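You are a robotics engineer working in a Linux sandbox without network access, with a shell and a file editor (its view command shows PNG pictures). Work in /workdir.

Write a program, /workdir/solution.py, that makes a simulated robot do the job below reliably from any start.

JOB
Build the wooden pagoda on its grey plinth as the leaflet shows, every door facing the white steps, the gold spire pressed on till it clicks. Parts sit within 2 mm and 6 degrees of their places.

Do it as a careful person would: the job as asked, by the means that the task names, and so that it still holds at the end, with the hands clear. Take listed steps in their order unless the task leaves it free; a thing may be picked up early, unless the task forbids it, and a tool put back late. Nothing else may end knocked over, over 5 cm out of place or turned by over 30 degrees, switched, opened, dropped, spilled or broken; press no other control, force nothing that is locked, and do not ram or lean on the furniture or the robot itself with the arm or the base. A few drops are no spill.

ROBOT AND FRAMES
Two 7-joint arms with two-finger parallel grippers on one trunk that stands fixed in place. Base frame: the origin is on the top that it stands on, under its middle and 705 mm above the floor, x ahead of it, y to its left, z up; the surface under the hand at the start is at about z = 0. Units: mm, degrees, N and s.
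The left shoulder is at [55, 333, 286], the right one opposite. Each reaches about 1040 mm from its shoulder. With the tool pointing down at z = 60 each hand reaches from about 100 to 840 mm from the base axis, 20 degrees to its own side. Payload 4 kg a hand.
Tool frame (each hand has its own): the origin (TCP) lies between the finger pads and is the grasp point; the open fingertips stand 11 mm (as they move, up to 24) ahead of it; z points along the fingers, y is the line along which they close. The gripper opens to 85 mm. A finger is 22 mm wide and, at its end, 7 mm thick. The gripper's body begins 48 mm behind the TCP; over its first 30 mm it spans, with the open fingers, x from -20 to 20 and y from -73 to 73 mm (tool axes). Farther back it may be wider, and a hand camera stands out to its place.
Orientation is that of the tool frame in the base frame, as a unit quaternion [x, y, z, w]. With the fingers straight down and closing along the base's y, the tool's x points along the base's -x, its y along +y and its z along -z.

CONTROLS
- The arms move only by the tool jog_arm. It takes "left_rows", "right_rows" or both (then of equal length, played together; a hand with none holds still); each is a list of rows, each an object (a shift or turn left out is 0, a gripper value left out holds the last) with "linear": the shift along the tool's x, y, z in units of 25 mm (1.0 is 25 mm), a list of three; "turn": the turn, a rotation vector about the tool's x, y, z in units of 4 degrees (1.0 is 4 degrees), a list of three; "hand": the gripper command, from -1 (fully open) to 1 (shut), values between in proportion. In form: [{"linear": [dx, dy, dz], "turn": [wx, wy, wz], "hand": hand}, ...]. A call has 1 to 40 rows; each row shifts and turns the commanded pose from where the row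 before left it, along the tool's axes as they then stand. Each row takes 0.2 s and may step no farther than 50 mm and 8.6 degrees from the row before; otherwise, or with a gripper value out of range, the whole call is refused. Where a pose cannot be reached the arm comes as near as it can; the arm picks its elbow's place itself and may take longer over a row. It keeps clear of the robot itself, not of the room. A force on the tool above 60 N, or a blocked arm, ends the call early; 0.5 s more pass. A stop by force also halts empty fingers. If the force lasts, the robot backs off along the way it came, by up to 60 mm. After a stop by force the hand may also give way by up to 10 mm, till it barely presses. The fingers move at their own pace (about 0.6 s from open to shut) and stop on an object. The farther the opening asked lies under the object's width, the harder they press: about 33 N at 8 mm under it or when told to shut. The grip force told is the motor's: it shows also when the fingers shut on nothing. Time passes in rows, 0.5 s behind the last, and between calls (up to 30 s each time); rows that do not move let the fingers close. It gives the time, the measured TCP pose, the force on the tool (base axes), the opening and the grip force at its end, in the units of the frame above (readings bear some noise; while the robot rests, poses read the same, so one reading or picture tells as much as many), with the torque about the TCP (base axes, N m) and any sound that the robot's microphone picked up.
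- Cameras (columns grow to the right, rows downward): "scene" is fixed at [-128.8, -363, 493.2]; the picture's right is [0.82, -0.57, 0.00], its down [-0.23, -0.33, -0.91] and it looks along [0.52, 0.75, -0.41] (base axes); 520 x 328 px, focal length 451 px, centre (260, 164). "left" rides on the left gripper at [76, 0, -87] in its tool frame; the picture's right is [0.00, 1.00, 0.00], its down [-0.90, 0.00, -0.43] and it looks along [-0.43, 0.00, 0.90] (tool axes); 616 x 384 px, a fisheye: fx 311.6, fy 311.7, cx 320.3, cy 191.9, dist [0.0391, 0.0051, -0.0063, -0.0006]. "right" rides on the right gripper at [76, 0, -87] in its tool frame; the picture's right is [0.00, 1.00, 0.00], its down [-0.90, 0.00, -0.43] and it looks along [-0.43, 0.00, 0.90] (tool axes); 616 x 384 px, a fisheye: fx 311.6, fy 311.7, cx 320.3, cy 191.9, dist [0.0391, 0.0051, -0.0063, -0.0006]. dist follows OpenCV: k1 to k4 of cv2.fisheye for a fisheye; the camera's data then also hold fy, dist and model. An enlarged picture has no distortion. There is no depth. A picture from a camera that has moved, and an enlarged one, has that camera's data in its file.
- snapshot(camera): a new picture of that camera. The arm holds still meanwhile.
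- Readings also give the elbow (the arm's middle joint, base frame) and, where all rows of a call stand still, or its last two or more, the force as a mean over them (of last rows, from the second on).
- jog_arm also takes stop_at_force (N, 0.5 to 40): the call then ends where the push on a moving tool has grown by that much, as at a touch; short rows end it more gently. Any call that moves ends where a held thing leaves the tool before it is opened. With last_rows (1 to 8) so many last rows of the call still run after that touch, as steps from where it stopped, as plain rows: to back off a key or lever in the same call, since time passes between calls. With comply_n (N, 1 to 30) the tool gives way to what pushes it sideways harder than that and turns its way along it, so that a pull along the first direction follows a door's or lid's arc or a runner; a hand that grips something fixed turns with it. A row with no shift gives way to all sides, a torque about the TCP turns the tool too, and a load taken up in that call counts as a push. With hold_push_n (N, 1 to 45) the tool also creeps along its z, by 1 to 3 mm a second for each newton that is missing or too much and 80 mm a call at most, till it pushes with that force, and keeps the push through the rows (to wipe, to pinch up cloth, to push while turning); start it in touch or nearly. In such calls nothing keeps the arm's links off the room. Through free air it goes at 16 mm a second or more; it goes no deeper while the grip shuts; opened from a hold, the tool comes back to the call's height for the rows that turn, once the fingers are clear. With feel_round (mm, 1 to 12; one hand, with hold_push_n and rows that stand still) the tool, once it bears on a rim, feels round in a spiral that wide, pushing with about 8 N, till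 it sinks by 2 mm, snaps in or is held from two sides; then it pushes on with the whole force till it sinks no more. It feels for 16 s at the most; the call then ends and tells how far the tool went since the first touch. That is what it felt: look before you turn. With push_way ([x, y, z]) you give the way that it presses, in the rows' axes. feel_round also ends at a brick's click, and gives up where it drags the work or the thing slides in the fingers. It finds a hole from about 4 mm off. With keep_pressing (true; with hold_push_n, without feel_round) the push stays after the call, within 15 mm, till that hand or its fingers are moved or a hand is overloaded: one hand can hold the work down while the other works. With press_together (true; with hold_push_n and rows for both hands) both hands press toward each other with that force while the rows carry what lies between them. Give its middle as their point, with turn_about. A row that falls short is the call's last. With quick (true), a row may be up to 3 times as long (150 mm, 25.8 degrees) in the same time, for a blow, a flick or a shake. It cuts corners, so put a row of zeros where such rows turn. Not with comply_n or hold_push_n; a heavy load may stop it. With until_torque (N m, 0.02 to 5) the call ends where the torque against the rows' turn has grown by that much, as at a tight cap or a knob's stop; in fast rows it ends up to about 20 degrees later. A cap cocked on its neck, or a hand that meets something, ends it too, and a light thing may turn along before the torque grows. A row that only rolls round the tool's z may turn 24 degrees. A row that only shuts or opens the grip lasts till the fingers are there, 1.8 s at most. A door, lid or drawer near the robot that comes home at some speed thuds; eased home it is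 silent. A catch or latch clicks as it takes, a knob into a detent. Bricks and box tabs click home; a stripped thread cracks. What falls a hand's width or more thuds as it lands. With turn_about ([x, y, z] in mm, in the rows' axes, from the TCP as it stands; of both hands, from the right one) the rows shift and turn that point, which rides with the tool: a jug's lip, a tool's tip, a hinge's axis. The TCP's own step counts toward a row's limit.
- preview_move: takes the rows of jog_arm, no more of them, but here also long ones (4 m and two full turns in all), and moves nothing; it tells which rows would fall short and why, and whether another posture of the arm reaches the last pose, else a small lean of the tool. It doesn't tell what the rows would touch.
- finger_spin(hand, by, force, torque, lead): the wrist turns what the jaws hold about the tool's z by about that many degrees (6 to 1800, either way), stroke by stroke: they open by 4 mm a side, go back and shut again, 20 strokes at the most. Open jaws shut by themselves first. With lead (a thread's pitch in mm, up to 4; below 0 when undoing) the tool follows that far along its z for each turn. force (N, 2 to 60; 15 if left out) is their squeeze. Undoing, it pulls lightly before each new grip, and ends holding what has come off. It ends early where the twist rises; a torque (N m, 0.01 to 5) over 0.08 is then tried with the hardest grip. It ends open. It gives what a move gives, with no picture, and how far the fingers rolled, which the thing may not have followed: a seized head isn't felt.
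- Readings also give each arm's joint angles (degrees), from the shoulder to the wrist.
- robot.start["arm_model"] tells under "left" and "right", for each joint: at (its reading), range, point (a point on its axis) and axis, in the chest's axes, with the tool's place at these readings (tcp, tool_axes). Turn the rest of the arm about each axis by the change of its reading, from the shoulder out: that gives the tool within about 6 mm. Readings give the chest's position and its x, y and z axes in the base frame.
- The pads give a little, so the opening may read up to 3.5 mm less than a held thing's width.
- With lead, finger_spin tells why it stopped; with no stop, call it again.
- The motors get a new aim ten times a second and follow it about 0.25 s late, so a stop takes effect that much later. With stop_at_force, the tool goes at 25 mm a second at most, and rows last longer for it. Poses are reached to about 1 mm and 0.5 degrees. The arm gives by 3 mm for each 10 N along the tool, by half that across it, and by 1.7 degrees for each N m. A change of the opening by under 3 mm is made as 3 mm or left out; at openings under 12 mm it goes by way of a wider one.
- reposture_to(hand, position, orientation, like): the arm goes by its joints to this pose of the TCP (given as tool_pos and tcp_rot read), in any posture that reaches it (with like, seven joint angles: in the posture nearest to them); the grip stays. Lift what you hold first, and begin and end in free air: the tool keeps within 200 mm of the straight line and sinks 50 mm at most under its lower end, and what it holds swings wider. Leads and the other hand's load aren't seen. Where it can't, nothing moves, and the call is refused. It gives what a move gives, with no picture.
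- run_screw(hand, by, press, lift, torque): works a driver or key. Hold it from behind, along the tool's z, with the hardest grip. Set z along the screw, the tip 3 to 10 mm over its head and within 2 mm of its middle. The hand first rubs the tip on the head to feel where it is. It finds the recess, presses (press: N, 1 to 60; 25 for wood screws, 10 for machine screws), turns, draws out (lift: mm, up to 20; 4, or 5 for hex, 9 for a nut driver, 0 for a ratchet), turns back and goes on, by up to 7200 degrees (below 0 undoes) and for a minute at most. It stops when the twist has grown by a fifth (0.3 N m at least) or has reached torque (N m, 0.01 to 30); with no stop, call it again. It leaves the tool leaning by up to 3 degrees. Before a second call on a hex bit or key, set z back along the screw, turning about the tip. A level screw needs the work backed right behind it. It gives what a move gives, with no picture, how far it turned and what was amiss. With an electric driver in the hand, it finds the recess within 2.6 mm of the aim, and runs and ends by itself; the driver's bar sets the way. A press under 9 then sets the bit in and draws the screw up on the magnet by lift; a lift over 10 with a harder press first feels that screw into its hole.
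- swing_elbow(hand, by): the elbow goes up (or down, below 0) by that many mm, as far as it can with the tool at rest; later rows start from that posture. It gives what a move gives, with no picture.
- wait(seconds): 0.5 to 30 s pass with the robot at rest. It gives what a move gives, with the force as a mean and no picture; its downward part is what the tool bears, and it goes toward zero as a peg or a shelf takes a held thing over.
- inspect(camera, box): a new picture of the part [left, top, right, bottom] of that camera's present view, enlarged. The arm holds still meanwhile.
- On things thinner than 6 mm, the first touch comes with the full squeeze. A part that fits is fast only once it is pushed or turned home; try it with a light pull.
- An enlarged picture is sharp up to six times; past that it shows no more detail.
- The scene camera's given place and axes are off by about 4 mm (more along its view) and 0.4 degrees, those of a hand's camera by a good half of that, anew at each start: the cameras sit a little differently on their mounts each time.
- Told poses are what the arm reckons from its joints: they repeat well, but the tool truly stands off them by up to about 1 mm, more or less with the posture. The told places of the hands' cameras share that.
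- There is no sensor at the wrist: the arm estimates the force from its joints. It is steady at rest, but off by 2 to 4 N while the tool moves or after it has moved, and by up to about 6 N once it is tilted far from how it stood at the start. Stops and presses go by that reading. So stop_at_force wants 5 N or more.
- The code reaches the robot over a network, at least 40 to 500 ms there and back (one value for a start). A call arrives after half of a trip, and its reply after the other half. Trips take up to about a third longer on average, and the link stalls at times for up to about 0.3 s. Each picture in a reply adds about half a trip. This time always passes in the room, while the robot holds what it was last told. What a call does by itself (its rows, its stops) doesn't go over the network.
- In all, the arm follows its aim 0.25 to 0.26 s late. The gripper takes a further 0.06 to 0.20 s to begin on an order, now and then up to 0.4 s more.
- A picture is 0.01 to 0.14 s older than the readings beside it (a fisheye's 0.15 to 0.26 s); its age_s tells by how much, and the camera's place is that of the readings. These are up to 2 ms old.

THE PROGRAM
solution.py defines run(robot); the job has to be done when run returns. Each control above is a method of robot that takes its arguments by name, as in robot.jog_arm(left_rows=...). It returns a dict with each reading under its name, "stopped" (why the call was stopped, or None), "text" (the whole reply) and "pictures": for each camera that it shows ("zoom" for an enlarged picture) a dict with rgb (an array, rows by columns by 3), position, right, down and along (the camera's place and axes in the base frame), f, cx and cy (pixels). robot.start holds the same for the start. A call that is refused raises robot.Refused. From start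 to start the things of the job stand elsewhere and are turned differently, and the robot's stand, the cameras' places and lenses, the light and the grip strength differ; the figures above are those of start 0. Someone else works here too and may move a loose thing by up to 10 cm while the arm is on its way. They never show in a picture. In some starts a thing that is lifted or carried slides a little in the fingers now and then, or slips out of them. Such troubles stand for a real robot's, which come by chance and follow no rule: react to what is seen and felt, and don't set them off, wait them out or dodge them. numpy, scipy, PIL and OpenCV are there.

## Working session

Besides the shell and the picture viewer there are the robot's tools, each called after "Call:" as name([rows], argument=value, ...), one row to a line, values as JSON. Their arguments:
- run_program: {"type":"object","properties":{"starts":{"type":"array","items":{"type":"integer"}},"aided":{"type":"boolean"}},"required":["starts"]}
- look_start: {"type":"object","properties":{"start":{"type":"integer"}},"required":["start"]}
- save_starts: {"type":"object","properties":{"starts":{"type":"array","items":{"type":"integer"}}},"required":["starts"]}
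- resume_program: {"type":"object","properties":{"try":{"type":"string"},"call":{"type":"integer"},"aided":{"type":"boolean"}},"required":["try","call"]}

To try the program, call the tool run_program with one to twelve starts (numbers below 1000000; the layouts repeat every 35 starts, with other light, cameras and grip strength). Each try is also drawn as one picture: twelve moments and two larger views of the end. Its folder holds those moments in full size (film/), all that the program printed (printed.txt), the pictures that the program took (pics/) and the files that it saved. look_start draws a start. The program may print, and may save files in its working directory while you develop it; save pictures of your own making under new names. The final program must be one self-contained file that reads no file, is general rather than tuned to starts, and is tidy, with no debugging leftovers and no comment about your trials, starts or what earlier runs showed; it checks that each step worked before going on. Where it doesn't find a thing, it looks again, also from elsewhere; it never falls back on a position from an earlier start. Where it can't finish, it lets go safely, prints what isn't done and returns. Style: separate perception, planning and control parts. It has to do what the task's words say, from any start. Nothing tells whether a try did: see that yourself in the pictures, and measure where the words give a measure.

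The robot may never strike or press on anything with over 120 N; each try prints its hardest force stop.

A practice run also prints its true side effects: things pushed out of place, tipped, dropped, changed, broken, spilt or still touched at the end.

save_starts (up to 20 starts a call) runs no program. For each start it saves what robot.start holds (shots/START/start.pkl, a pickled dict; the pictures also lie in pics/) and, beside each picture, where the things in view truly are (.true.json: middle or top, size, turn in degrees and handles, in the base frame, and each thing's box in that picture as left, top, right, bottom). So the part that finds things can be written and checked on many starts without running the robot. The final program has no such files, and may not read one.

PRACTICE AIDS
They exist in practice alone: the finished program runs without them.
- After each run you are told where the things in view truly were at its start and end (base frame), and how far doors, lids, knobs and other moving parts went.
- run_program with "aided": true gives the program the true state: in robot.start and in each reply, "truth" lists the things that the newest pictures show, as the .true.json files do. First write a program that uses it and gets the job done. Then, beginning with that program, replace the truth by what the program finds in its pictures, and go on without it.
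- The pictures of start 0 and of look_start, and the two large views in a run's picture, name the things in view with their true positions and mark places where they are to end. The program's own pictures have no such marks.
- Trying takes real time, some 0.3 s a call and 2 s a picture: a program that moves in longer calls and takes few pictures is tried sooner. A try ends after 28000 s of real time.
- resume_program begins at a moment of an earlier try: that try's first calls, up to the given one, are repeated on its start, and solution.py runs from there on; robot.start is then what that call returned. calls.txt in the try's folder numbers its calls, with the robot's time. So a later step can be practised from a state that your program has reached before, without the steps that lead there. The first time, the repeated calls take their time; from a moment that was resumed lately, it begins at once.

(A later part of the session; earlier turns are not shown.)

```bash
cd /workdir; cat src/e_plan.py
```

```text
@dataclass
class Load:
    """A part in the fingers: its pose in the tool frame, and the width between the pads."""
    part: Part
    grip: np.ndarray
    width: float

    @property
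    def lean(self):
        return 180 - tilt_of(self.grip)

    def tool_for(self, T):
        return T @ inverse(self.grip)


@dataclass
class Grips:
    """Ways to hold a part: its poses in the tool frame, their costs, and the width between the pads."""
    poses: np.ndarray
    costs: np.ndarray
    width: float


def hand_spheres(opening, load=None):
    """Centres in the tool frame and radii of spheres round the hand, its camera and its load."""
    tip, half = fingertip(opening), opening / 2
    spheres = [(x, s * (half + 6), tip - back, 6) for x in (-5, 5) for s in (-1, 1) for back in (6, 18, 30)]
    spheres += [(0, s * y, z, r) for s in (-1, 1) for y, z, r in ((half + 14, tip - 52, 19), (52, -68, 22))]
    spheres += [(0, 0, z, 43) for z in (-90, -135, -180, -225, -270)] + [(80, y, -100, 25) for y in (-15, 15)]
    if load:
        spheres += [(*point, 1) for point in apply(load.grip, load.part.shell)]
    return np.array(spheres)[:, :3], np.array(spheres)[:, 3]


def arm_spheres(kinematics, q, opening, load=None):
    """Centres (n, m, 3) and radii (m) of spheres round an arm, from its upper arm outward."""
    points, tools = kinematics.forward(q)
    shares = np.linspace(0.25, 1, 5)[:, None]
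    links = [points[:, None, a] * (1 - shares) + points[:, None, b] * shares for a, b in ((1, 3), (3, 5))]
    centres, radii = hand_spheres(opening, load)
    hand = centres @ tools[:, :3, :3].transpose(0, 2, 1) + tools[:, None, :3, 3]
    return np.concatenate([*links, hand], 1), np.concatenate([np.full(5, 52), np.full(5, 47), radii])


class Room:
    """Where the parts are, and how much space one arm has while the other rests."""

    def __init__(self, arms):
        self.arms = arms
        self.places = {}                # poses of the resting parts
        self.traces = {}                # where the lost parts were last
        self.spots = {}                 # level places on which the parts have stood
        self.tried = []                 # tool poses that led to nothing
        self.ground = np.empty((0, 2))  # outline of the area from the robot out to the kit
        self.caution = 0.0              # how much higher the arms keep after they have met something

    def note(self, part, T):
        self.places[part] = T
        self.traces.pop(part, None)
        self._enclose(part, T)

    def forget(self, part, trace):
        """Drop a part's place, and with it the belief that there is free ground out to there."""
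        self.places.pop(part, None)
        self.traces[part] = trace
        self.ground = np.empty((0, 2))
        for other, T in [*self.spots.items(), *self.places.items()]:
            self._enclose(other, T)

    def _enclose(self, part, T):
        corners = part.at(T)[:, :2]
        points = np.vstack([self.ground, corners, corners * (0, 1) + (self.arms[0].base[0], 0)])
        self.ground = points[ConvexHull(points).vertices]

    def bodies(self, without=()):
        return [(part.solids + part.extras, T) for part, T in self.places.items() if part not in without]

    def crossing_height(self):
        return max([TRAY_RIM + self.caution, *(part.at(T)[:, 2].max() for part, T in self.traces.items())])

    def outside(self, points):
        """How far the points lie outside the area from the robot out to the kit."""
        planes = ConvexHull(self.ground).equations if len(self.ground) else np.zeros((1, 3))
        return (points[..., :2] @ planes[:, :2].T + planes[:, 2]).max(-1)

    def off_parts(self, centres, radii, without=()):
        """The least gap between each set of spheres and the resting parts."""
        gaps = np.full(centres.shape[:2], 99.0)
        for solids, T in self.bodies(without):
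            local = apply(inverse(T), centres)
            near = np.linalg.norm(local, axis=-1) - radii < 130
            for solid in solids:
                gaps[near] = np.minimum(gaps[near], solid.distance(local[near]) - np.broadcast_to(radii, near.shape)[near])
        return gaps.min(1)

    def _off_robot(self, arm, centres, radii):
        other = next(one for one in self.arms if one is not arm)
        posts = [(*one.base[:2], z, 52) for one in self.arms for z in range(0, 350, 40)]
        posts = np.array(posts + [(0, 0, z, 50) for z in range(0, 1100, 50)])
        others, sizes = arm_spheres(other.kinematics, RESTING, OPEN)
        others, sizes = np.vstack([posts[:, :3], others[0]]), np.concatenate([posts[:, 3], sizes])
        gaps = cdist(centres[:, 2:].reshape(-1, 3), others).reshape(len(centres), -1, len(others)) - sizes
        return (gaps.min(2) - radii[2:]).min(1)

    def _off_surroundings(self, centres, radii):
        """Unknown things stand round the kit, so the arms keep inside a funnel over it."""
        if not len(self.ground):
            return np.full(len(centres), 99.0)
        height = centres[..., 2] - self.caution
        over_slope = np.maximum((height - 1.8 * (self.outside(centres) - 45)) / 2.06, height - 280)
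        sides = [arm.base[1] for arm in self.arms]
        left, right = max(self.ground[:, 1].max() + 65, max(sides) + 85), min(self.ground[:, 1].min() - 65, min(sides) - 85)
        walls = [left - centres[..., 1], centres[..., 1] - right, max(self.ground[:, 0].max() + 240, 620) - centres[..., 0]]
        return (np.minimum.reduce([over_slope, *walls]) - radii)[:, 2:].min(1)

    def clearance(self, arm, q, opening, load=None, without=(), floor=-np.inf):
        """The least gap, for each posture, between the arm and all that it must not touch.

        Only the fingertips and the load may go under the trays' rims, and nothing under the floor.
        """
        centres, radii = arm_spheres(arm.kinematics, np.nan_to_num(q), opening, load)
        floors = np.where(radii > 6, max(floor, TRAY_RIM), floor)
        return np.minimum.reduce([self.off_parts(centres, radii, without), self._off_robot(arm, centres, radii) - 10,
                                  self._off_surroundings(centres, radii), (centres[..., 2] - radii - floors).min(1)])

    def strain(self, arm, tools, opening, load=None, without=()):
        """A cost for each tool pose that grows near obstacles, joint limits and failures; infinite beyond."""
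        q = arm.kinematics.solve(tools)
        slack = np.minimum(arm.kinematics.slack(q), np.nan_to_num(np.minimum(q[:, 3] - 18, WRIST_ROLL - np.abs(q[:, 6]))))
        cost = np.full(len(q), np.inf)
        usable = slack > 2
        if usable.any():
            gaps = self.clearance(arm, q[usable], opening, load, without)
            cost[usable] = (np.where(gaps > -3, 4 * ramp(gaps, 20, 0) ** 2 + 40 * ramp(gaps, 0, -3), np.inf)
                            + 4 * ramp(slack[usable], 12, 2) ** 2 + np.abs(q[usable, 6]) / 180)
        for T in self.tried:
            change = tools - T
            cost += 6 * ramp(np.linalg.norm(change[:, :3, 3], axis=1) / 80 + np.linalg.norm(change[:, :3, :3], axis=(1, 2)), 1, 0)
        return cost


def raised(tools, height):
    tools = np.array(tools)
    tools[..., 2, 3] += height
    return tools


def drawn_back(tool, distance):
    """The tool moved as nearly upward as it can go without crossing its closing line."""
    return shifted(tool, distance * unit(UP - tool[2, 1] * tool[:3, 1]))


def line(A, B, step, turn=7.0):
    """Tool poses from A to B in even steps, without A."""
    shift, rotation = B[:3, 3] - A[:3, 3], turn_between(A, B)
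    count = int(np.ceil(max(np.linalg.norm(shift) / step, np.linalg.norm(rotation) / turn, 1e-6)))
    return [pose(A[:3, 3] + shift * k / count, A[:3, :3] @ turned(rotation * k / count)) for k in range(1, count + 1)]


def thinned(tools, step):
    """As few of the closely set tool poses as keep the steps between them short; without the first."""
    kept = [tools[0]]
    for before, T in zip(tools, tools[1:]):
        if len(line(kept[-1], T, step)) > 1:
            kept.append(before)
    return [*kept[1:], tools[-1]]


def swing(postures, step):
    """Postures along straight lines through the given ones, no more than `step` degrees apart; without the first."""
    return np.vstack([np.linspace(a, b, int(np.abs(b - a)[:6].max() / step) + 2)[1:] for a, b in zip(postures, postures[1:])])


def climb(arm, tool, posture, height):
    """The postures in which the tool rises straight to a height; None if it cannot."""
    if height <= tool[2, 3]:
        return posture[None]
    q = arm.kinematics.solve(line(tool, raised(tool, height - tool[2, 3]), 15), posture[2])
    return q if arm.kinematics.slack(q).min() > 1 and q[-1, 3] > 15 else None


def keeps_gap(room, arm, first, last, gap):
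    """Whether the swing between two postures keeps the gap; from an end that has less, it has to lead away."""
    q = swing([first, last], 1)
    ends = room.clearance(arm, np.array([first, last]), arm.opening, arm.load) - 2
    gain = 1.5 * np.arange(len(q))
    needed = np.minimum(gap, np.minimum(ends[0] + gain, ends[1] + gain[::-1]))
    return (room.clearance(arm, q, arm.opening, arm.load, floor=room.crossing_height()) > needed).all()


def waypoints(room, arm, gap):
    """Free postures with the hand pointing down, scattered over the arm's side of the room."""
    rng = np.random.default_rng(0)
    points = rng.uniform((0, -450, 120), (520, 450, 620), (600, 3)) + arm.base * (0, 1, 0)
    q = arm.kinematics.solve([pose(point, POINTING_DOWN) for point in points])
    q[:, 6] = rng.uniform(-WRIST_ROLL, WRIST_ROLL, len(q))
    q = np.vstack([RESTING, q[arm.kinematics.slack(q) > 5]])
    return q[room.clearance(arm, q, arm.opening, arm.load) > gap]


def detour(room, arm, first, last, gap):
    """A way between two postures by one waypoint or two that keeps the gap; or None."""
    def length(postures):
        return np.linalg.norm(np.diff(postures, axis=0) * (1, 1, 1, 1, 1, 1, 0.3), axis=1).sum()

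    outward, inward = [], []
    for q in sorted(waypoints(room, arm, gap), key=lambda q: length([first, q, last]))[:150]:
        reached = keeps_gap(room, arm, first, q, gap), keeps_gap(room, arm, q, last, gap)
        if all(reached):
            return [first, q, last]
        for found, hit in zip((outward, inward), reached):
            found += [q] if hit else []
    ways = sorted(([first, a, b, last] for a in outward for b in inward), key=length)
    return next((way for way in ways[:200] if keeps_gap(room, arm, way[1], way[2], gap)), None)


def clear_climbs(room, arm, tool, posture, gap):
    """Heights to which the tool can rise straight without losing room, and its postures there."""
    gap = min(gap, room.clearance(arm, posture[None], arm.opening, arm.load)[0] - 2)
    climbs = {max(tool[2, 3], height): climb(arm, tool, posture, height) for height in range(0, 481, 30)}
    return [(height, path[-1]) for height, path in climbs.items()
            if path is not None and room.clearance(arm, path, arm.opening, arm.load).min() > gap]


def plan_route(room, arm, goal, posture=None):
    """The simplest clear way to the goal: how far to rise, postures to swing through, how far to sink; or None."""
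    posture = arm.kinematics.solve(goal)[0] if posture is None else posture
    for gap in 20, 10, 2:
        ends = clear_climbs(room, arm, arm.tool, arm.joints, gap), clear_climbs(room, arm, goal, posture, gap)
        pairs = sorted(itertools.product(*ends), key=lambda pair: max(pair[0][0], pair[1][0]))
        direct = next((pair for pair in pairs if keeps_gap(room, arm, pair[0][1], pair[1][1], gap)), None)
        (start, first), (end, last) = direct or [min(climbs, key=lambda one: abs(one[0] - 270)) for climbs in ends]
        postures = [first, last] if direct else detour(room, arm, first, last, gap)
        if postures:
            return start - arm.tool[2, 3], postures, end - goal[2, 3]
    return None


@functools.cache
def wall_grips(part, steepest):
    """Ways to hold a part between two walls, with the hand leant by up to so many degrees."""
    low, high = part.grip_span
    leans = [lean for lean in (*range(0, 36, 7), *range(42, 181, 6)) if lean <= steepest]
    poses, costs = [], []
    for yaw, lean in itertools.product(range(0, 360, part.period or 30), {*leans, *(-lean for lean in leans)}):
        axes = tool_axes(yaw, lean)
        if abs(lean) <= MOUNTING_LEAN[part.kind]:
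            depth = min((high - low) / 2, 11)
            bearing = low - depth * axes[2, 2] + 9 * abs(axes[2, 0])
        else:
            bearing, depth = (19, 6) if part.kind == "storey" else (9, 0.5)
        poses.append(inverse(pose(UP * bearing - axes[:, 2] * (fingertip(part.grip_width) - depth), axes)))
        costs.append(min(abs(lean), 42) / (5 if part.kind == "storey" else 3))
    return Grips(np.array(poses), np.array(costs), part.grip_width)


@functools.cache
def eave_grips(part, slants=(0, 12, 24, 36), depth=20):
    """Ways to pinch an overturned roof by an eave, with one fingertip on its underside.

    With no slant the other pad lies flat on its slope; with one, the squeeze swings the roof into that pose.
    """
    slope = np.degrees(np.arctan2(12, (part.width - part.grip_width) / 2 - 1))
    tools, costs, widths = [], [], []
    for slant, pitch, yaw, roll in itertools.product(slants, (0, 25, -25), range(0, 360, 90), (0, 180)):
        axes = spin((1, 0, 0), slope + slant - 90) @ spin((0, 1, 0), pitch)
        costs.append((slant + abs(pitch)) / 3)
        widths.append(axes[:, 1] @ (0, depth, -4))
        point = (0, depth - part.width / 2, 0) - axes @ (0, widths[-1] / 2, fingertip(widths[-1]))
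        tools.append(upright((0, 0, 0), yaw) @ pose(point, axes @ spin(UP, roll)))
    return Grips(np.linalg.inv(tools), np.array(costs), widths[0])


def on_edge(part, T):
    """Whether a roof in this pose can be held only by an eave."""
    return part.kind == "roof" and tilt_of(T) > 60


def mounting_grips(part):
    return wall_grips(part, MOUNTING_LEAN[part.kind])


def righting_grips(part, T):
    """The grips with which a part in this pose can be set more upright."""
    if on_edge(part, T):
        return eave_grips(part)
    return mounting_grips(part) if part.kind == "roof" else wall_grips(part, 180)


def seats_like(part, T):
    """All poses that count as the same place for the part."""
    return [T] if part.kind == "storey" else [T @ upright((0, 0, 0), yaw) for yaw in range(0, 360, part.period or 30)]


def station_costs(room, arm, part, poses, grips):
    """The cost (poses, grips) of taking or leaving the part in each pose with each grip."""
    tools = np.array(poses)[:, None] @ np.linalg.inv(grips.poses)
    tips = np.vstack([pad.corners for pad in pads(grips.width)])
    lowest = (tools[..., 2, :3] @ tips.T).min(-1) + tools[..., 2, 3] - np.array([[part.foot(T)] for T in poses])
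    lean = np.degrees(np.arccos(np.clip(-tools[..., 2, 2], -1, 1)))
    usable = (lowest > (-2 if arm.load else 0.5)) & (lean < (68 if arm.load else 62)) & np.isfinite(grips.costs)
    usable &= (np.abs(tools[..., 2, 1]) < 0.45) | (part.kind == "roof")
    cost = np.where(usable, lean / 40 + (lean / 36) ** 3 + 12 * np.abs(tools[..., 2, 1]), np.inf)
    if usable.any():
        cost[usable] += (room.strain(arm, tools[usable], grips.width + GRIP_PLAY, without=[part])
                         + room.strain(arm, raised(tools[usable], LOOK_HEIGHT), OPEN, without=[part]))
    return cost


def transfer_costs(room, arm, part, grips, poses, goals, extra):
    """The cost (poses, grips) of taking the part from each pose to the best goal; the goals cost `extra`."""
    taking = station_costs(room, arm, part, poses, grips) + grips.costs
    grips = Grips(grips.poses, taking.min(0), grips.width)
    return taking + (station_costs(room, arm, part, goals, grips) + np.reshape(extra, (-1, 1))).min(0)


def plan_transfer(room, part, grips, goals, extra=0.0):
    """The arm and load with which the part goes most easily to one of the goals; or (None, None)."""
    best = (np.inf, None, None)
    for arm in room.arms if len(goals) else []:
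        cost = transfer_costs(room, arm, part, grips, [room.places[part]], goals, extra)[0]
        best = min(best, (cost.min(), arm, Load(part, grips.poses[cost.argmin()], grips.width)), key=lambda plan: plan[0])
    return best[1:]


def plan_goal(room, arm, goals, extra=0.0):
    """The goal at which the arm can leave its load most easily; or None."""
    if len(goals):
        grips = Grips(arm.load.grip[None], np.zeros(1), arm.load.width)
        cost = station_costs(room, arm, arm.load.part, goals, grips)[:, 0] + extra
        if np.isfinite(cost.min()):
            return goals[cost.argmin()]
    return None


def plan_escape(room, arm, T):
    """The least shift after which a part just taken in this pose can rise without catching under another."""
    points = np.vstack([apply(place, arm.load.part.shell) for place in (T, arm.carried)])
    needed = min(room.off_parts(points[None], 0)[0] - 1.5, 3)
    shifts = [apply(upright(6 * UP, yaw), (distance, 0, 0)) for distance in (20, 40, 60) for yaw in range(0, 360, 30)]
    for shift in np.zeros(3), *shifts:
        path = np.vstack([np.linspace(0 * shift, shift, 8), shift + np.outer(range(5, 70, 5), UP)])
        if (room.off_parts(points + path[:, None], 0).min() > needed
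                and np.isfinite(room.strain(arm, shifted(arm.tool, shift)[None], arm.opening)[0])):
            return shift
    return np.zeros(3)


def free_spots(room, part, near):
    """Level places that have room for the part, with the widths of what stood there; the nearest first."""
    spots = []
    for owner, spot in room.spots.items():
        gaps = [np.linalg.norm((T - spot)[:2, 3]) - 0.6 * (other.width + part.width)
                for other, T in room.places.items() if other is not part]
        if owner.width >= part.width and min(gaps, default=1) > (-12 if owner is part else 0):
            spots.append((spot, owner.width))
    return sorted(spots, key=lambda spot: np.linalg.norm((spot[0] - near)[:2, 3]))


def righting_stages(part, now):
    """The stances in which a part may be let go, stage by stage from upright back to its present one."""
    tips = [(0,)]
    if tilt_of(now) > 60:
        tips = {"storey": [(0, 20)], "roof": [(80, 90)], "spire": tips}[part.kind]
    if tilt_of(now) > 135 and part.kind == "storey":
        tips.append((90, 105))
    stages = [[lying(part, tip, roll, 0) for tip in stage for roll in (range(0, 360, 90) if tip else [0])] for stage in tips]
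    return [*stages, [raised(now, -part.foot(now))]]


def plan_stopovers(room, part, now, seats):
    """Poses in which the part can be left for a new grip, and the costs of going on from them to a seat."""
    spots = free_spots(room, part, now)[:4]
    stopovers, costs = [], []
    goals, extra = seats, 0.0
    for stances in righting_stages(part, now) if spots else []:
        poses, own = [], []
        for (spot, width), yaw, T in itertools.product(spots, range(0, 360, 30), stances):
            poses.append(spot @ upright((0, 0, 0), yaw) @ shifted(T, apply(settled(part, T), part.middle) * (-1, -1, 0)))
            overhangs = part.period and yaw % 90 and width < 1.3 * part.width
            tumble = abs(tilt_of(T) - tilt_of(settled(part, T)))
            own.append(np.linalg.norm((spot - now)[:2, 3]) / 100 + (8 if overhangs else 0) + tumble / 6)
        rests = [settled(part, T) for T in poses]
        grips = righting_grips(part, rests[0]) if stopovers else mounting_grips(part)
        onward = np.min([transfer_costs(room, arm, part, grips, rests, goals, extra).min(1) for arm in room.arms], 0)
        goals, extra = poses, own + np.minimum(onward, np.min(extra) + 60) + 10
        stopovers, costs = stopovers + goals, [*costs, *extra]
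    return stopovers, np.array(costs)


def in_view(room, arm, tool, points, without=()):
    """Which points the hand's camera would see from this tool pose."""
    shown = arm.lens.inside(arm.pixels(points, tool), 12)
    return shown & ~hidden(apply(tool, arm.eye), points, arm.covers(tool) + room.bodies(without), 2.0)


def views_of(point, distance):
    """Tool poses that have the point in the picture, from many sides."""
    spots = [(10, 0), (-15, 0), (-15, 0.5), (-15, -0.5), (45, 0.55), (45, -0.55)]
    return np.array([pose(point, tool_axes(yaw, lean)) @ pose((-x, -side * (distance + 87), -distance))
                     for yaw in range(0, 360, 30) for lean in (0, 18, -18) for x, side in spots])


def plan_view(room, arms, tools, worth):
    """The arm and tool pose with the most `worth(arm, tool)` for the least cost; or (None, None)."""
    best = (-np.inf, None, None)
    for arm in arms:
        cost = room.strain(arm, tools, arm.opening, arm.load)
        cost += np.nan_to_num(np.abs(arm.kinematics.solve(tools) - arm.joints).max(1)) / 60
        for i in np.flatnonzero(np.isfinite(cost)):
            value = worth(arm, tools[i])
            if value > 0:
                best = max(best, (20 * value - cost[i], arm, tools[i]), key=lambda view: view[0])
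    return best[1:]


def plan_opposite_views(room, foot):
    """An arm, and two tool poses from which it sees the whole tower from opposite sides; or (None, [])."""
    pairs = np.array([[upright(foot, yaw + side) @ pose((distance, 0, 275), tool_axes(180)) for side in (0, 180)]
                      for yaw in range(0, 180, 15) for distance in (100, 70)])
    costs = np.array([room.strain(arm, pairs.reshape(-1, 4, 4), OPEN).reshape(-1, 2).sum(1) for arm in room.arms])
    arm, pair = np.unravel_index(costs.argmin(), costs.shape)
    return (room.arms[arm], pairs[pair]) if np.isfinite(costs.min()) else (None, [])
```

```bash
cd /workdir; cat src/f_arm.py src/g_move.py src/g_scout.py
```

```text
# ======================================================================
# Control
# ======================================================================
CARRYING_STEP = 15.0    # mm a row: slow enough that a part which slips out is not flung


class Setback(Exception):
    """A step did not work; the builder looks again and goes on from what it finds."""


class Slip(Setback):
    """A part has left the fingers."""

    def __init__(self, part, T):
        super().__init__(f"the {part.name} slipped out of the fingers")
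        self.part, self.pose = part, T


class Arm:
    """One arm with its gripper and camera."""

    def __init__(self, robot, name):
        start = robot.start
        self.robot, self.name, self.load, self.heard_click = robot, name, None, False
        self.kinematics = Kinematics(start["arm_model"][name], pose(start["chest position"], np.array(start["chest axes"]).T))
        self.base = self.kinematics.shoulder
        self.side = np.sign(self.base[1])
        self.read(start)
        self.lens = Picture(start["pictures"][name])
        self.mount = inverse(self.tool) @ self.lens.pose
        self.eye, self.white = self.mount[:3, 3], np.ones(3)

    def read(self, reply):
        self.tool = pose(reply[f"{self.name}_tool_pos"], Rotation.from_quat(reply[f"{self.name}_tcp_rot"]).as_matrix())
        self.joints = np.array(reply[f"{self.name}_joint angles"], float)
        self.opening = reply[f"{self.name}_gripper_width"]
        self.heard_click |= any(sound in str(reply.get("heard")) for sound in ("snap", "click"))
        say_reply(reply)
        if self.load and self.opening < 3:
            load, self.load = self.load, None
            say("SLIP", load.part.name, (self.tool @ load.grip)[:3, 3].round())
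            raise Slip(load.part, self.tool @ load.grip)
        if self.load and "left the tool" in str(reply["stopped"]):
            self.pause()
            raise Setback(f"the {self.load.part.name} shifted in the fingers")
        return reply

    @property
    def carried(self):
        """The pose of the part in the fingers."""
        return self.tool @ self.load.grip

    def follow(self, tools, opening=None, **options):
        """Jog through the tool poses; gives the last reply."""
        for first in range(0, len(tools), 40):
            poses = [self.tool, *tools[first:first + 40]]
            rows = [{"linear": (apply(inverse(A), B[:3, 3]) / 25).tolist(), "turn": (turn_between(A, B) / 4).tolist()}
                    for A, B in zip(poses, poses[1:])]
            if opening is not None:
                rows[0]["hand"] = 1 - 2 * min(opening, OPEN) / OPEN
            reply = self.read(self.robot.jog_arm(**{f"{self.name}_rows": rows}, **options))
            if reply["stopped"]:
                break
        return reply

    def move(self, goal, step=30.0, opening=None, **options):
        return self.follow(line(self.tool, goal, step), opening, **options)

    def feel_in(self, push):
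        """Feel round with the load till it sinks, pressing straight down."""
        self.follow([self.tool] * 10, hold_push_n=push, feel_round=3, push_way=(-self.tool[2, :3]).tolist())

    def grip(self, opening):
        self.read(self.robot.jog_arm(**{f"{self.name}_rows": [{"hand": 1 - 2 * min(opening, OPEN) / OPEN}]}))

    def pause(self):
        self.read(self.robot.wait(seconds=0.5))

    def sweep(self, first, last, goal=None):
        """Swing from one posture to another: by the joints if the hand is empty, else slowly by rows."""
        if not self.load:
            with contextlib.suppress(self.robot.Refused):
                return self.reposture(last, goal)
        postures = np.linspace(first, last, 4 * int(np.abs(np.subtract(last, first)).max()) + 2)
        tools = thinned(self.kinematics.forward(postures)[1], CARRYING_STEP)
        return self.follow(tools if goal is None else [*tools[:-1], goal])

    def reposture(self, q, goal=None):
        goal = self.kinematics.forward(q)[1][0] if goal is None else goal
        return self.read(self.robot.reposture_to(hand=self.name, position=goal[:3, 3].tolist(), like=np.asarray(q).tolist(),
                                                 orientation=Rotation.from_matrix(goal[:3, :3]).as_quat().tolist()))

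    def pixels(self, points, tool=None):
        """Where points appear in the camera's whole view."""
        camera = (self.tool if tool is None else tool) @ self.mount
        return self.lens.project(apply(self.lens.pose @ inverse(camera), points))

    def covers(self, tool=None, load=True):
        """What of the hand and its load may stand in the camera's way."""
        tool = self.tool if tool is None else tool
        held = [(self.load.part.solids, tool @ self.load.grip)] if self.load and load else []
        return [(hand_solids(round(self.opening)), tool), *held]

    def picture(self, box):
        """An enlarged picture of a box of the view, with the camera's place corrected."""
        reply = self.robot.inspect(camera=self.name, box=[int(edge) for edge in box])
        picture = Picture(reply["pictures"]["zoom"], self.white)
        self.tool = picture.pose @ inverse(self.mount)
        picture.eye = apply(self.tool, self.eye)
        return picture

    def zoom(self, points, margin):
        """A picture of the points and of so many mm around them."""
        around = margin * np.array([[1, 0, 0], [-1, 0, 0], [0, 1, 0], [0, -1, 0]])
        pixels = self.pixels(points[:, None] + around).reshape(-1, 2)
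        size = np.array([self.lens.width, self.lens.height])
        middle = np.clip((pixels.min(0) + pixels.max(0)) / 2, 20, size - 20)
        half = max(np.ptp(pixels, axis=0).max() / 2, 45)
        return self.picture([*np.maximum(middle - half, 0), *np.minimum(middle + half, size)])

    def calibrate(self):
        """Learn where the camera truly sits, and its colour cast, from the open fingers."""
        picture = self.picture([170, 200, 470, 340])
        agreement, shift, white = read_fingers(picture, self.tool, self.opening)
        say(self.name, "fingers", round(agreement, 2), shift.round(1))
        if agreement > 0.6:
            self.eye, self.white = self.eye + shift, white
        return agreement > 0.6


class Mover:
    """Takes the arms through free air, one at a time."""

    def __init__(self, robot):
        self.arms = [Arm(robot, name) for name in ("left", "right")]
        self.room = Room(self.arms)

    def travel(self, arm, goal, posture=None):
        for other in self.arms:
            if other is not arm and posture is None:
                self.rest(other)
        self.room.tried.append(goal)
        route = plan_route(self.room, arm, goal, posture)
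        if route is None:
            if posture is None:
                self.rest(arm)
            raise Setback(f"there is no clear way for the {arm.name} arm")
        up, postures, down = route
        stops = [postures[0], *swing(postures, 360 if arm.load else 75)]
        legs = [functools.partial(arm.sweep, *pair) for pair in zip(stops, stops[1:-1])]
        legs.append(functools.partial(arm.sweep, *stops[-2:], raised(goal, down)))
        if up:
            legs.insert(0, functools.partial(arm.move, raised(arm.tool, up)))
        if down:
            legs.append(functools.partial(arm.move, goal, 20))
        for leg in legs:
            tool, joints = arm.tool, arm.joints
            stopped = leg()["stopped"]
            if stopped:
                self.room.caution += 30
                arm.sweep(arm.joints, joints, tool)
                raise Setback(f"the {arm.name} arm was stopped ({stopped})")
        self.room.tried.pop()

    def rest(self, arm):
        if np.abs(arm.joints - RESTING).max() > 10:
            self.travel(arm, arm.kinematics.forward(RESTING)[1][0], RESTING)

    def unfold(self):
        """Raise both hands inward over the work, and only there turn their cameras round."""
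        for arm in sorted(self.arms, key=lambda one: abs(one.tool[1, 3])):
            posture = arm.kinematics.solve(pose((330, 240 * arm.side, 565), tool_axes(180, 12)))[0]
            arm.reposture([*posture[:6], np.clip(arm.joints[6], -165, 165)])
            arm.reposture(posture)
            arm.pause()
            any(arm.calibrate() for _ in range(3))

    @staticmethod
    def withdraw(arm):
        """Draw the empty fingers off a part, up to where the camera sees it whole."""
        arm.move(drawn_back(arm.tool, 35), 15)
        arm.move(raised(arm.tool, LOOK_HEIGHT - 35), opening=OPEN)


# How far a guess may be off: three shifts (mm) and three turns (degrees)
FAR_DOUBT = (8, 8, 2, 0, 0, 5)
NEAR_DOUBT = (6, 6, 1.5, 0.3, 0.3, 5)
LOOSE_DOUBT = (5, 5, 5, 5, 5, 5)
FALLEN_DOUBT = (8, 8, 8, 12, 12, 12)
PLUMB_DOUBT = (3, 3, 1.5, 0, 0, 3)
HELD_DOUBT = (4, 1, 3, 0.7, 8, 0.7)
FARTHEST_STRAY = 130    # mm that a part may have gone from its place, or from the kit's area
TILES = ([10, 0, 240, 250], [205, 0, 435, 250], [400, 0, 616, 250])


class Scout:
    """Points the cameras, and keeps the room's record of the parts up to date."""

    def __init__(self, mover):
        self.mover, self.room, self.places = mover, mover.room, mover.room.places
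        self.walls = {}         # what has been seen of each storey's four walls
        self.decoys = []        # colours and places of things that only looked like a part

    def lose(self, part, T):
        self.walls.pop(part, None)
        self.room.forget(part, T)

    def record(self, part, T, picture, covers):
        if tilt_of(T) < 2.5:
            T = upright(T[:3, 3], yaw_of(T))
            if part is not PLINTH and T[2, 3] < TRAY_FLOOR + 4:
                self.room.spots[part] = T
        self.room.note(part, T)
        if part.kind == "storey":
            self.note_walls(part, wall_kinds(picture, part, T, covers))

    def note_walls(self, part, kinds):
        """Add to what is known of a storey's walls; once its door is known, its pose has that in front."""
        known = self.walls.get(part, kinds)
        if all(None in pair or pair[0] == pair[1] for pair in zip(kinds, known)):
            kinds = [new or old for new, old in zip(kinds, known)]
        if kinds.count("window") == 3:
            kinds = [kind or "door" for kind in kinds]
        say("walls", part.name, kinds)
        if kinds.count("door") == 1:
            self.places[part] = self.places[part] @ upright((0, 0, 0), 90 * kinds.index("door"))
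            kinds = ["door", "window", "window", "window"]
        self.walls[part] = [None] * 4 if kinds.count("door") > 1 or kinds.count("window") > 3 else kinds

    def knows_front(self, part):
        return part.kind != "storey" or self.walls.get(part, [None])[0] == "door"

    def ruled_out(self, part, point, decoys):
        """Whether the part cannot have its middle at the point: something else is there, or it is too far out."""
        near = [(point - old, 25) for colour, old in decoys if colour == part.colour]
        near += [(point - apply(place, other.middle), 22) for other, place in self.places.items()]
        near += [(point[:2] - one.base[:2], 60) for one in self.mover.arms]
        return (any(np.linalg.norm(offset) < radius for offset, radius in near)
                or part in self.room.traces and self.room.outside(point) > FARTHEST_STRAY)

    def scan(self, arm, stances, doubt):
        """Sightings of parts, each in one of its given stances, in all that the camera sees."""
        covers = arm.covers() + self.room.bodies()
        leads = [(score, part, T) for picture in map(arm.picture, TILES) for part in stances
                 for score, T in candidates(picture, part, stances[part], covers)]
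        seen = list(self.decoys)
        for _, part, T in sorted(leads, key=lambda lead: -lead[0]):
            point = apply(T, part.middle)
            if part in self.places or self.ruled_out(part, point, seen):
                continue
            seen.append((part.colour, point))
            picture = arm.zoom(part.at(T), 25)
            found = [(one, recognise(picture, one, stances[one], point, doubt, covers))
                     for one in stances if one.kind == part.kind and one not in self.places]
            part, sighting = max(found, key=lambda pair: pair[1].quality)
            say("lead", part.name, sighting)
            if sighting.good and sighting.coverage > 0.6 and (part is not PLINTH or steps_show(picture, sighting.pose)):
                yield part, sighting, picture, covers

    def survey(self):
        """Find the kit, laid out upright, from the hands' places over it."""
        for arm in self.mover.arms:
            stances = {part: [lying(part, 0, floor=0 if part is PLINTH else TRAY_FLOOR)] for part in KIT if part not in self.places}
            if stances:
                for part, sighting, picture, covers in self.scan(arm, stances, FAR_DOUBT):
                    self.record(part, sighting.pose, picture, covers)

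    def look_from(self, tools, worth):
        """Take a hand to the best of the tool poses that has not been tried; gives its arm, or None."""
        arm, tool = plan_view(self.room, self.mover.arms, tools, worth)
        if arm:
            self.mover.travel(arm, tool)
            self.room.tried.append(tool)
            arm.pause()
        return arm

    def confirm(self, part, T, eye, stances):
        """Accept a part that was seen from one place only if it also shows there from another."""
        points, middle = part.at(T), apply(T, part.middle)

        def worth(arm, tool):
            ray = apply(tool, arm.eye) - middle
            apart = unit(ray) @ unit(eye - middle) < 0.97
            return apart * (in_view(self.room, arm, tool, points).mean() - np.linalg.norm(ray) / 1500)

        arm = self.look_from(np.vstack([views_of(middle, distance) for distance in (160, 330)]), worth)
        if arm:
            picture, covers = arm.zoom(part.at(T), 20), arm.covers() + self.room.bodies()
            sighting = best_of([measure(picture, part, T, FALLEN_DOUBT, covers),
                                recognise(picture, part, stances, middle, FALLEN_DOUBT, covers)])
            say("confirm", part.name, sighting)
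            point = apply(sighting.pose, part.middle)
            possible = part.foot(sighting.pose) > -6 and not self.ruled_out(part, point, [])
            if sighting.sure and possible and np.linalg.norm(point - middle) < 15:
                return self.record(part, sighting.pose, picture, covers)
        self.decoys.append((part.colour, middle))

    def leads(self, arm, part):
        """Sightings of a lost part, on the tower or round it; each with its eye and the stances it was sought in."""
        ways = [[lying(part, 0, floor=0)] if part is PLINTH else fallen_stances(part, TRAY_FLOOR / 2)]
        seats = [apply(T, UP * other.seat) for other, T in self.places.items() if other is PLINTH or T[2, 3] > TRAY_RIM]
        if seats and part is not PLINTH:
            top = max(seats, key=lambda seat: seat[2])
            ways.append([lying(part, tip, floor=top[2] + lift) for tip, lift in ((0, 0), (0, TENON), (15, 0))])
            points, middle = part.at(pose(top)), top + part.middle
            if in_view(self.room, arm, arm.tool, points).mean() > 0.5 and not self.ruled_out(part, middle, self.decoys):
                picture = arm.zoom(points, 25)
                sighting = recognise(picture, part, ways[1], middle, FALLEN_DOUBT, arm.covers() + self.room.bodies())
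                say("on top", part.name, sighting)
                if sighting.good and np.linalg.norm(apply(sighting.pose, part.middle) - middle) < 20:
                    yield sighting, picture.eye, ways[1]
        for stances in ways:
            for _, sighting, picture, _ in self.scan(arm, {part: stances}, FALLEN_DOUBT):
                yield sighting, picture.eye, stances

    def search(self, part):
        """Look for a part from one place after another, first where it was last."""
        trace = self.room.traces.get(part)
        lookouts = [] if trace is None else [(trace[:3, 3] * [1, 1, 0], distance) for distance in (220, 260, 400)]
        span = self.room.ground if len(self.room.ground) else np.array([[300, -450], [300, 450]])
        middle, half = (span.max(0) + span.min(0)) / 2, np.ptp(span, axis=0) / 2 + 40
        lookouts += [(np.array([*(middle + half * (x, y)), 0]), 420) for x in (0, 1, -1) for y in (0, 1, -1)]
        for point, distance in lookouts:
            patch = point + [(x, y, TRAY_RIM) for x in range(-120, 121, 40) for y in range(-120, 121, 40)]
            arm = self.look_from(views_of(point, distance), lambda one, T: in_view(self.room, one, T, patch).mean())
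            for sighting, eye, stances in self.leads(arm, part) if arm else []:
                if sighting.sure:
                    self.confirm(part, sighting.pose, eye, stances)
                    break
            if part in self.places:
                return
        self.decoys.clear()
        raise Setback(f"the {part.name} is nowhere to be seen")

    def locate(self, arm, part, doubt=None):
        """Measure a resting part afresh from where the hand is; it may have been moved."""
        guess = self.places[part]
        doubt = doubt or (LOOSE_DOUBT if tilt_of(guess) > 1 else NEAR_DOUBT)
        covers = arm.covers() + self.room.bodies([part])
        picture = arm.zoom(part.at(guess), 14)
        sighting = measure(picture, part, guess, doubt, covers)
        if not sighting.good:
            say("first fit", part.name, sighting)
            self.lose(part, guess)
            covers = arm.covers() + self.room.bodies()
            for _, T in candidates(arm.zoom(part.at(guess), 130), part, [guess], covers)[:3]:
                picture = arm.zoom(part.at(T), 20)
                sighting = recognise(picture, part, [guess], apply(T, part.middle), doubt, covers)
                say("second fit", part.name, sighting)
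                middle = apply(sighting.pose, part.middle)
                near = np.linalg.norm(middle - apply(guess, part.middle)) < FARTHEST_STRAY
                if sighting.sure and near and (part is not PLINTH or steps_show(picture, sighting.pose)):
                    break
            else:
                self.room.tried.append(arm.tool)
                raise Setback(f"the {part.name} is not where it was")
        say("located", part.name, sighting, "change", (sighting.pose - guess)[:3, 3].round(1))
        self.record(part, sighting.pose, picture, covers)
        return self.places[part]

    def find_door(self, part):
        """Look at a storey's unseen walls till its door is known."""
        for _ in range(5):
            if self.knows_front(part):
                return
            T, known = self.places[part], self.walls.get(part, [None] * 4)
            walls = [T @ upright((0, 0, 0), 90 * k) @ pose((0, -part.width / 2, 0)) for k in range(4) if known[k] is None]

            def worth(arm, tool):
                count = 0
                for wall in walls:
                    points = apply(wall, [(x * part.width, 0, z) for x in (-0.5, 0.5) for z in (2, 34)])
                    facing = unit(apply(tool, arm.eye) - wall[:3, 3]) @ -wall[:3, 1]
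                    count += facing > 0.28 and in_view(self.room, arm, tool, points, [part]).all()
                return count / 2

            arm = self.look_from(views_of(apply(T, part.middle), 130), worth)
            if arm is None:
                break
            self.locate(arm, part)
        if not self.knows_front(part):
            raise Setback(f"the door of the {part.name} was not seen")

    def measure_between_fingers(self, arm, part):
        """The pose of a part that the open fingers stand round."""
        T, covers = self.places[part], arm.covers() + self.room.bodies([part])
        sighting = measure(arm.zoom(part.at(T), 12), part, T, LOOSE_DOUBT if tilt_of(T) > 1 else NEAR_DOUBT, covers)
        say("before closing", sighting, "change", (sighting.pose - T)[:3, 3].round(1))
        if not sighting.good or np.linalg.norm((sighting.pose - T)[:3, 3]) > 4:
            raise Setback(f"the {part.name} is not between the fingers")
        return sighting.pose

    def measure_offset(self, arm, top):
        """How far the tower's top stands off the plinth's axis, as one picture shows it."""
        picture = arm.zoom(np.vstack([part.at(self.places[part]) for part in (PLINTH, top)]), 5)
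        low, high = (measure(picture, part, self.places[part], PLUMB_DOUBT, arm.covers() + self.room.bodies([part]))
                     for part in (PLINTH, top))
        say("offset", low, high)
        if min(low.agreement, high.agreement) < 0.65:
            raise Setback("the tower's lean could not be made out")
        return (high.pose - low.pose)[:3, 3] * (1, 1, 0)

    def measure_load(self, arm):
        """Measure how the part sits in the fingers; False if that cannot be made out."""
        part, covers = arm.load.part, arm.covers(load=False) + self.room.bodies()
        if on_edge(part, arm.carried):      # it shows only its edge, so the fingers' opening has to tell
            arm.pause()
            return True
        picture = arm.zoom(part.at(arm.carried), 14)
        guess = arm.carried
        sighting = measure(picture, part, guess, HELD_DOUBT, covers, arm.tool[:3, :3])
        if not sighting.good:
            say("first held", part.name, sighting)
            picture = arm.zoom(part.at(guess), 40)
            sighting = best_of(measure(picture, part, raised(guess, -drop), np.multiply(HELD_DOUBT, 2.5), covers, arm.tool[:3, :3])
                               for drop in (0, 12, 24))
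        say("held", part.name, sighting, "change", (apply(inverse(arm.tool), sighting.pose[:3, 3]) - arm.load.grip[:3, 3]).round(1),
            (inverse(arm.tool)[:3, :3] @ guess[:3, :3] @ turn_between(guess, sighting.pose)).round(1))
        if sighting.good:
            arm.load.grip = inverse(arm.tool) @ sighting.pose
        else:
            arm.pause()
        return sighting.good
```

```bash
cd /workdir; ls runs | tail -30; cat ev.sh; cat lg.sh; ls runs/029_start79; N=80 ./ev.sh runs/029_start79
```

```text
022_start25
022_start26
022_start27
022_start28
022_start32
022_start34
023_start26
023_start62
023_start63
023_start64
024_start64
024_start65
024_start66
024_start67
024_start68
024_start69
025_start70
025_start71
025_start72
025_start73
026_start74
026_start75
027_start74
027_start75
028_start76
028_start77
028_start78
029_start79
029_start80
029_start81
#!/bin/sh
# events of runs
for d in "$@"; do echo "== $d"; grep -E '^(Setback|ESCAPE|SLIP|aside|confirm|PLUMB|slid|Not done|The pagoda|Traceback|[A-Za-z]*Error|cpu)' $d/printed.txt | grep -v 'slipped out' | cut -c1-120 | uniq -c | sed 's/^ *1 //' | head -${N:-40}; done
#!/bin/sh
# compact log
grep -v '^ *$' $1/printed.txt | grep -v -E '^(walls|hover|view)' | sed 's/the force on the tool changed by as much.*/F/; s/stopped in row/row/' | cut -c1-${2:-170}
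calls.txt
film
film.png
final.pkl
fits.pkl
pics
printed.txt
solution.py
== runs/029_start79
SLIP large storey [278. 486.  50.]
confirm large storey [[269.8 503.8   9.7] y-130.1 t8.5 c0.99 a1.00 v1.00]
SLIP large roof [295. 396.  92.]
confirm large roof [[319.9 455.1  34.3] y-121.8 t179.6 c0.97 a0.99 v1.00]
aside large roof [280. 739.  53.] 105 90
Setback: the large roof is not where it was.
confirm large roof [[250.6 842.3  32.3] y19.9 t141.5 c0.91 a0.98 v1.00]
aside large roof [342. 704.  53.] 105 90
Setback: the fingers met something on their way to the large roof.
SLIP large roof [296. 394.  90.]
confirm large roof [[287.5 438.9  13.4] y8.5 t16.3 c0.98 a0.97 v1.00]
SLIP medium roof [307. 312. 164.]
confirm medium roof [[314.4  89.2  20.9] y107.9 t30.4 c0.91 a0.90 v1.00]
aside medium roof [379. 189.   5.] -92 0
SLIP medium roof [308. 316. 172.]
confirm medium roof [[321.6  73.3  29.2] y-131.4 t137.3 c0.96 a1.00 v1.00]
aside medium roof [380. 231.  48.] 178 90
SLIP small roof [269. 394. 214.]
confirm small roof [[ 88.1 489.6  26.5] y11.5 t136.7 c0.99 a0.99 v1.00]
aside small roof [300. 647.  40.] 133 90
SLIP small roof [288. 385. 222.]
confirm small roof [[347.5 505.3  33.3] y6.4 t144.0 c0.81 a0.91 v1.00]
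aside small roof [262. 681.  39.] 45 90
PLUMB [ 0.3 -0.1  0. ]
The pagoda is built.
cpu 328
```

```bash
cd /workdir; wc -l runs/029_start79/calls.txt; head -5 runs/029_start79/calls.txt | cut -c1-200; ./lg.sh runs/029_start79 150 | grep -n -A60 'plan medium roof' | head -110
```

```text
688 runs/029_start79/calls.txt
1 2.3 s reposture_to
2 10.7 s reposture_to
3 11.8 s wait
4 12.0 s inspect
5 16.9 s reposture_to
115:plan medium roof left lean 0
116-located medium roof [[378.8 189.4   4.7] y-1.7 t0.8 c0.87 a0.89 v1.00] change [-1.4  0.7 -0. ]
117-before closing [[377.6 189.4   3.3] y-1.4 t1.0 c0.84 a0.88 v0.84] change [-1.2 -0.  -1.5]
118-closed 30.0 30
119-held medium roof [[377.9 189.6  34.8] y-1.7 t0.4 c0.87 a0.88 v0.79] change [ 1.8 -1.  -1.4] [0.6 0.  0.2]
120-TEST DROP
121-SLIP medium roof [307. 312. 164.]
122-Setback: the medium roof slipped out of the fingers.
123-on top medium roof [[307.6 345.3  94. ] y-179.2 t6.3 c0.75 a0.62 v0.82]
124-on top medium roof [[329.6 354.   80.5] y0.5 t37.6 c0.89 a0.86 v0.41]
125-lead medium roof [[506.8 147.1  42.7] y143.5 t67.1 c0.73 a0.94 v0.30]
126-lead medium roof [[371.4  80.1  48.3] y-45.5 t83.6 c0.76 a0.37 v1.00]
127-on top medium roof [[319.8 353.7 114.5] y0.7 t2.4 c0.74 a0.74 v1.00]
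128-lead medium roof [[314.   85.4  14.7] y17.9 t30.0 c0.90 a0.97 v0.98]
129-confirm medium roof [[314.4  89.2  20.9] y107.9 t30.4 c0.91 a0.90 v1.00]
130:plan medium roof right lean -14
131-located medium roof [[316.8  89.4  20.8] y108.0 t30.1 c0.89 a0.96 v1.00] change [ 2.4  0.2 -0.1]
132-before closing [[316.3  89.7  20.9] y107.8 t30.3 c0.74 a0.93 v0.82] change [-0.5  0.3  0.1]
133-closed 30.0 30
134-held medium roof [[316.8  88.5  47.1] y108.1 t25.7 c0.96 a1.00 v0.75] change [1.3 0.3 3. ] [ 0.   4.5 -0.3]
135-aside medium roof [379. 189.   5.] -92 0
136-held medium roof [[379.1 189.4  38.5] y-91.5 t0.4 c0.86 a1.00 v0.75] change [-0.5 -0.   0.3] [-0.  -0.6 -0.1]
137-  reply 593.4 None row 10 (right hand): F
138-located medium roof [[379.2 189.4   4.4] y-91.5 t0.5 c0.84 a1.00 v1.00] change [ 0.3 -0.  -0.4]
139:plan medium roof left lean 0
140-located medium roof [[378.8 188.2   4.6] y-91.6 t0.3 c0.86 a0.85 v1.00] change [-0.4 -1.2  0.2]
141-before closing [[377.  189.1   3.2] y-91.6 t0.2 c0.91 a0.86 v0.83] change [-1.9  0.9 -1.4]
142-closed 30.0 30
143-held medium roof [[377.2 189.   33.9] y-91.8 t0.5 c0.90 a0.97 v0.79] change [ 1.6 -0.9 -1. ] [-0.6 -0.1  0.2]
144-located medium storey [[308.4 360.6  83.2] y-178.5 t0.0 c0.95 a1.00 v1.00] change [1.1 0.8 1.3]
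145-held medium roof [[308.8 299.1 179.9] y1.0 t0.6 c0.94 a0.99 v0.75] change [ 0.3 -0.2 -0.2] [ 0.5 -0.4 -0.2]
146-TEST DROP
147-SLIP medium roof [308. 316. 172.]
148-Setback: the medium roof slipped out of the fingers.
149-on top medium roof [[308.4 366.9  90.9] y1.2 t1.3 c0.96 a0.97 v0.60]
150-on top medium roof [[314.3 365.1  98.1] y1.1 t3.5 c0.93 a0.79 v0.79]
151-lead medium roof [[505.3 138.4  41. ] y-45.6 t122.3 c0.65 a0.59 v1.00]
152-on top medium roof [[294.9 353.8 116.6] y0.9 t2.7 c0.73 a0.73 v1.00]
153-lead medium roof [[319.7  69.9  23.5] y47.3 t42.7 c0.54 a0.59 v1.00]
154-lead medium roof [[463.2 139.9  51.3] y149.8 t59.8 c0.72 a0.78 v0.55]
155-on top medium roof [[298.  358.2 122.7] y1.2 t5.5 c0.78 a0.66 v1.00]
156-on top medium roof [[324.8 375.5  81.6] y6.6 t23.7 c0.86 a0.73 v0.59]
157-lead medium roof [[314.8  72.5  29.8] y42.4 t45.2 c0.75 a0.59 v0.93]
158-lead medium roof [[371.4 168.1 130.1] y50.8 t7.1 c0.79 a0.37 v1.00]
159-lead medium roof [[321.1  73.7  31.9] y-135.0 t136.1 c0.88 a0.90 v1.00]
160-confirm medium roof [[321.6  73.3  29.2] y-131.4 t137.3 c0.96 a1.00 v1.00]
161:plan medium roof right lean -114
162-located medium roof [[322.1  71.1  28.2] y-132.0 t137.6 c0.95 a0.95 v1.00] change [ 0.5 -2.1 -1. ]
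163-before closing [[322.7  72.7  30.1] y-131.2 t137.6 c0.74 a0.98 v0.82] change [0.6 1.6 1.8]
164-closed 10.5 11.77801551554998
165-aside medium roof [380. 231.  48.] 178 90
166-  reply 784.0 None row 9 (right hand): F
167-located medium roof [[380.7 209.3   3.8] y178.8 t0.3 c0.97 a0.96 v0.96] change [ 2.3 19.6 -1.4]
168:plan medium roof left lean 0
169-located medium roof [[379.4 206.5   4.6] y178.7 t0.7 c0.85 a0.93 v1.00] change [-1.4 -2.7  0.8]
170-before closing [[378.1 207.    3.4] y178.8 t0.3 c0.86 a0.86 v0.84] change [-1.3  0.4 -1.2]
171-closed 30.0 30
172-held medium roof [[378.9 205.9  34.5] y178.8 t0.3 c0.88 a0.90 v0.79] change [ 1.4 -0.3 -1.2] [-0.3 -0.1  0. ]
173-located medium storey [[307. 362.  83.] y-178.1 t0.0 c0.97 a1.00 v1.00] change [-1.4  1.4 -0.2]
174-held medium roof [[305.2 435.3 182. ] y91.7 t0.4 c0.93 a1.00 v0.76] change [ 0.3 -0.1 -0.2] [0.2 0.  0.1]
175-held medium roof [[306.3 362.8 136.1] y91.8 t0.0 c0.94 a0.99 v0.77] change [-0.2 -0.   0.2] [ 0.  -0.1 -0. ]
176-  reply 829.7 None row 12 (left hand): F
177-lowered medium roof [ 0.27  0.49 -0.2 ]
178-located medium roof [[306.6 362.6 116.5] y91.8 t0.1 c0.98 a0.96 v1.00] change [-0.9  0.3 -1.4]
179-SEATED medium roof [-0.4  0.6 -0.6] -0.1
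180-located small storey [[264.8 131.4   3.3] y95.1 t0.2 c0.89 a0.98 v0.91] change [-16.3 -11.2  -1. ]
181-located small storey [[266.1 128.9   2.9] y95.1 t0.1 c0.93 a0.96 v1.00] change [ 1.2 -2.6 -0.4]
182-plan small storey left lean 0
183-located small storey [[264.1 127.8   4.1] y-85.0 t0.0 c0.89 a0.95 v1.00] change [-2.  -1.1  1.2]
184-before closing [[263.6 127.9   3.9] y-84.9 t0.1 c0.75 a1.00 v1.00] change [-0.4  0.1 -0.2]
185-closed 40.0 40
186-held small storey [[262.9 128.1  34.2] y-84.8 t0.2 c0.87 a1.00 v0.83] change [ 0.4 -0.5 -0.2] [-0.1 -0.2 -0. ]
187-located medium roof [[306.5 362.4 116.4] y-178.2 t0.1 c0.95 a1.00 v1.00] change [-0.1 -0.2 -0.1]
188-held small storey [[304.3 421.8 182.5] y-178.1 t0.7 c0.91 a1.00 v0.83] change [ 0.6 -0.1 -0.4] [0.2 0.5 0.2]
189-held small storey [[305.5 363.2 162.2] y-178.0 t0.5 c0.92 a1.00 v0.90] change [ 0.  0. -0.] [ 0.  -0.1 -0. ]
190-  reply 891.8 None row 6 (left hand): F
191-lowered small storey [ 1.23 -0.52  7.32]
192-felt [ 2.83 -1.22  0.32]
193-located small storey [[306.5 361.4 142. ] y-177.3 t0.1 c0.96 a1.00 v1.00] change [-1.5  0.2 -0.6]
194-SEATED small storey [-0.  -1.  -0.4] 0.9
195-plan small roof left lean 0
196-located small roof [[332.  566.4   4.1] y17.2 t0.3 c0.90 a0.92 v1.00] change [-0.8  0.3  1.3]
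197-before closing [[330.  566.5   2.7] y17.1 t0.2 c0.89 a0.89 v0.84] change [-2.   0.1 -1.4]
198-closed 25.9 26
199-held small roof [[331.5 567.8  34.6] y17.0 t0.2 c0.97 a0.97 v0.70] change [ 2.8 -0.2 -2. ] [-0.2  0.   0.1]
200-  reply 937.8 thud None
201-TEST DROP
202-SLIP small roof [269. 394. 214.]
203-Setback: the small roof slipped out of the fingers.
204-on top small roof [[306.9 396.2 186.2] y-93.4 t19.6 c-0.00 a0.46 v0.91]
205-lead small roof [[ 86.5 489.5  24.9] y100.9 t136.7 c0.99 a1.00 v1.00]
206-confirm small roof [[ 88.1 489.6  26.5] y11.5 t136.7 c0.99 a0.99 v1.00]
207-plan small roof left lean -116
208-located small roof [[ 87. 489.  26.] y11.3 t136.5 c0.99 a1.00 v1.00] change [-1.2 -0.7 -0.5]
209-before closing [[ 86.2 488.6  26.3] y10.0 t136.2 c1.00 a0.99 v0.79] change [-0.8 -0.3  0.3]
210-closed 14.3 13.088624905269002
211-aside small roof [300. 647.  40.] 133 90
212-  reply 993.2 None row 8 (left hand): F
213-located small roof [[288.7 657.1   5. ] y135.0 t0.6 c0.75 a0.97 v0.87] change [ 14.4 -16.5  -1. ]
214-plan small roof left lean 0
215-located small roof [[287.4 656.    3.3] y135.1 t0.5 c0.97 a0.96 v1.00] change [-1.3 -1.1 -1.7]
216-before closing [[287.1 656.2   3.5] y134.9 t0.1 c0.93 a0.94 v0.83] change [-0.3  0.1  0.2]
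217-closed 25.9 26
218-held small roof [[288.4 657.   34.5] y135.0 t0.2 c0.96 a0.97 v0.77] change [ 2.  -0.4 -0.9] [ 0.1  0.  -0.1]
219-located small storey [[307.4 360.  142.4] y-177.7 t0.2 c0.94 a0.93 v1.00] change [ 0.9 -1.4  0.4]
220-held small roof [[257.6 420.2 241.7] y92.6 t0.4 c0.84 a0.99 v0.73] change [ 0.1  0.1 -0.1] [-0.2  0.1 -0.1]
221-  reply 1035.0 thud None
222-TEST DROP
223-SLIP small roof [288. 385. 222.]
224-Setback: the small roof slipped out of the fingers.
```

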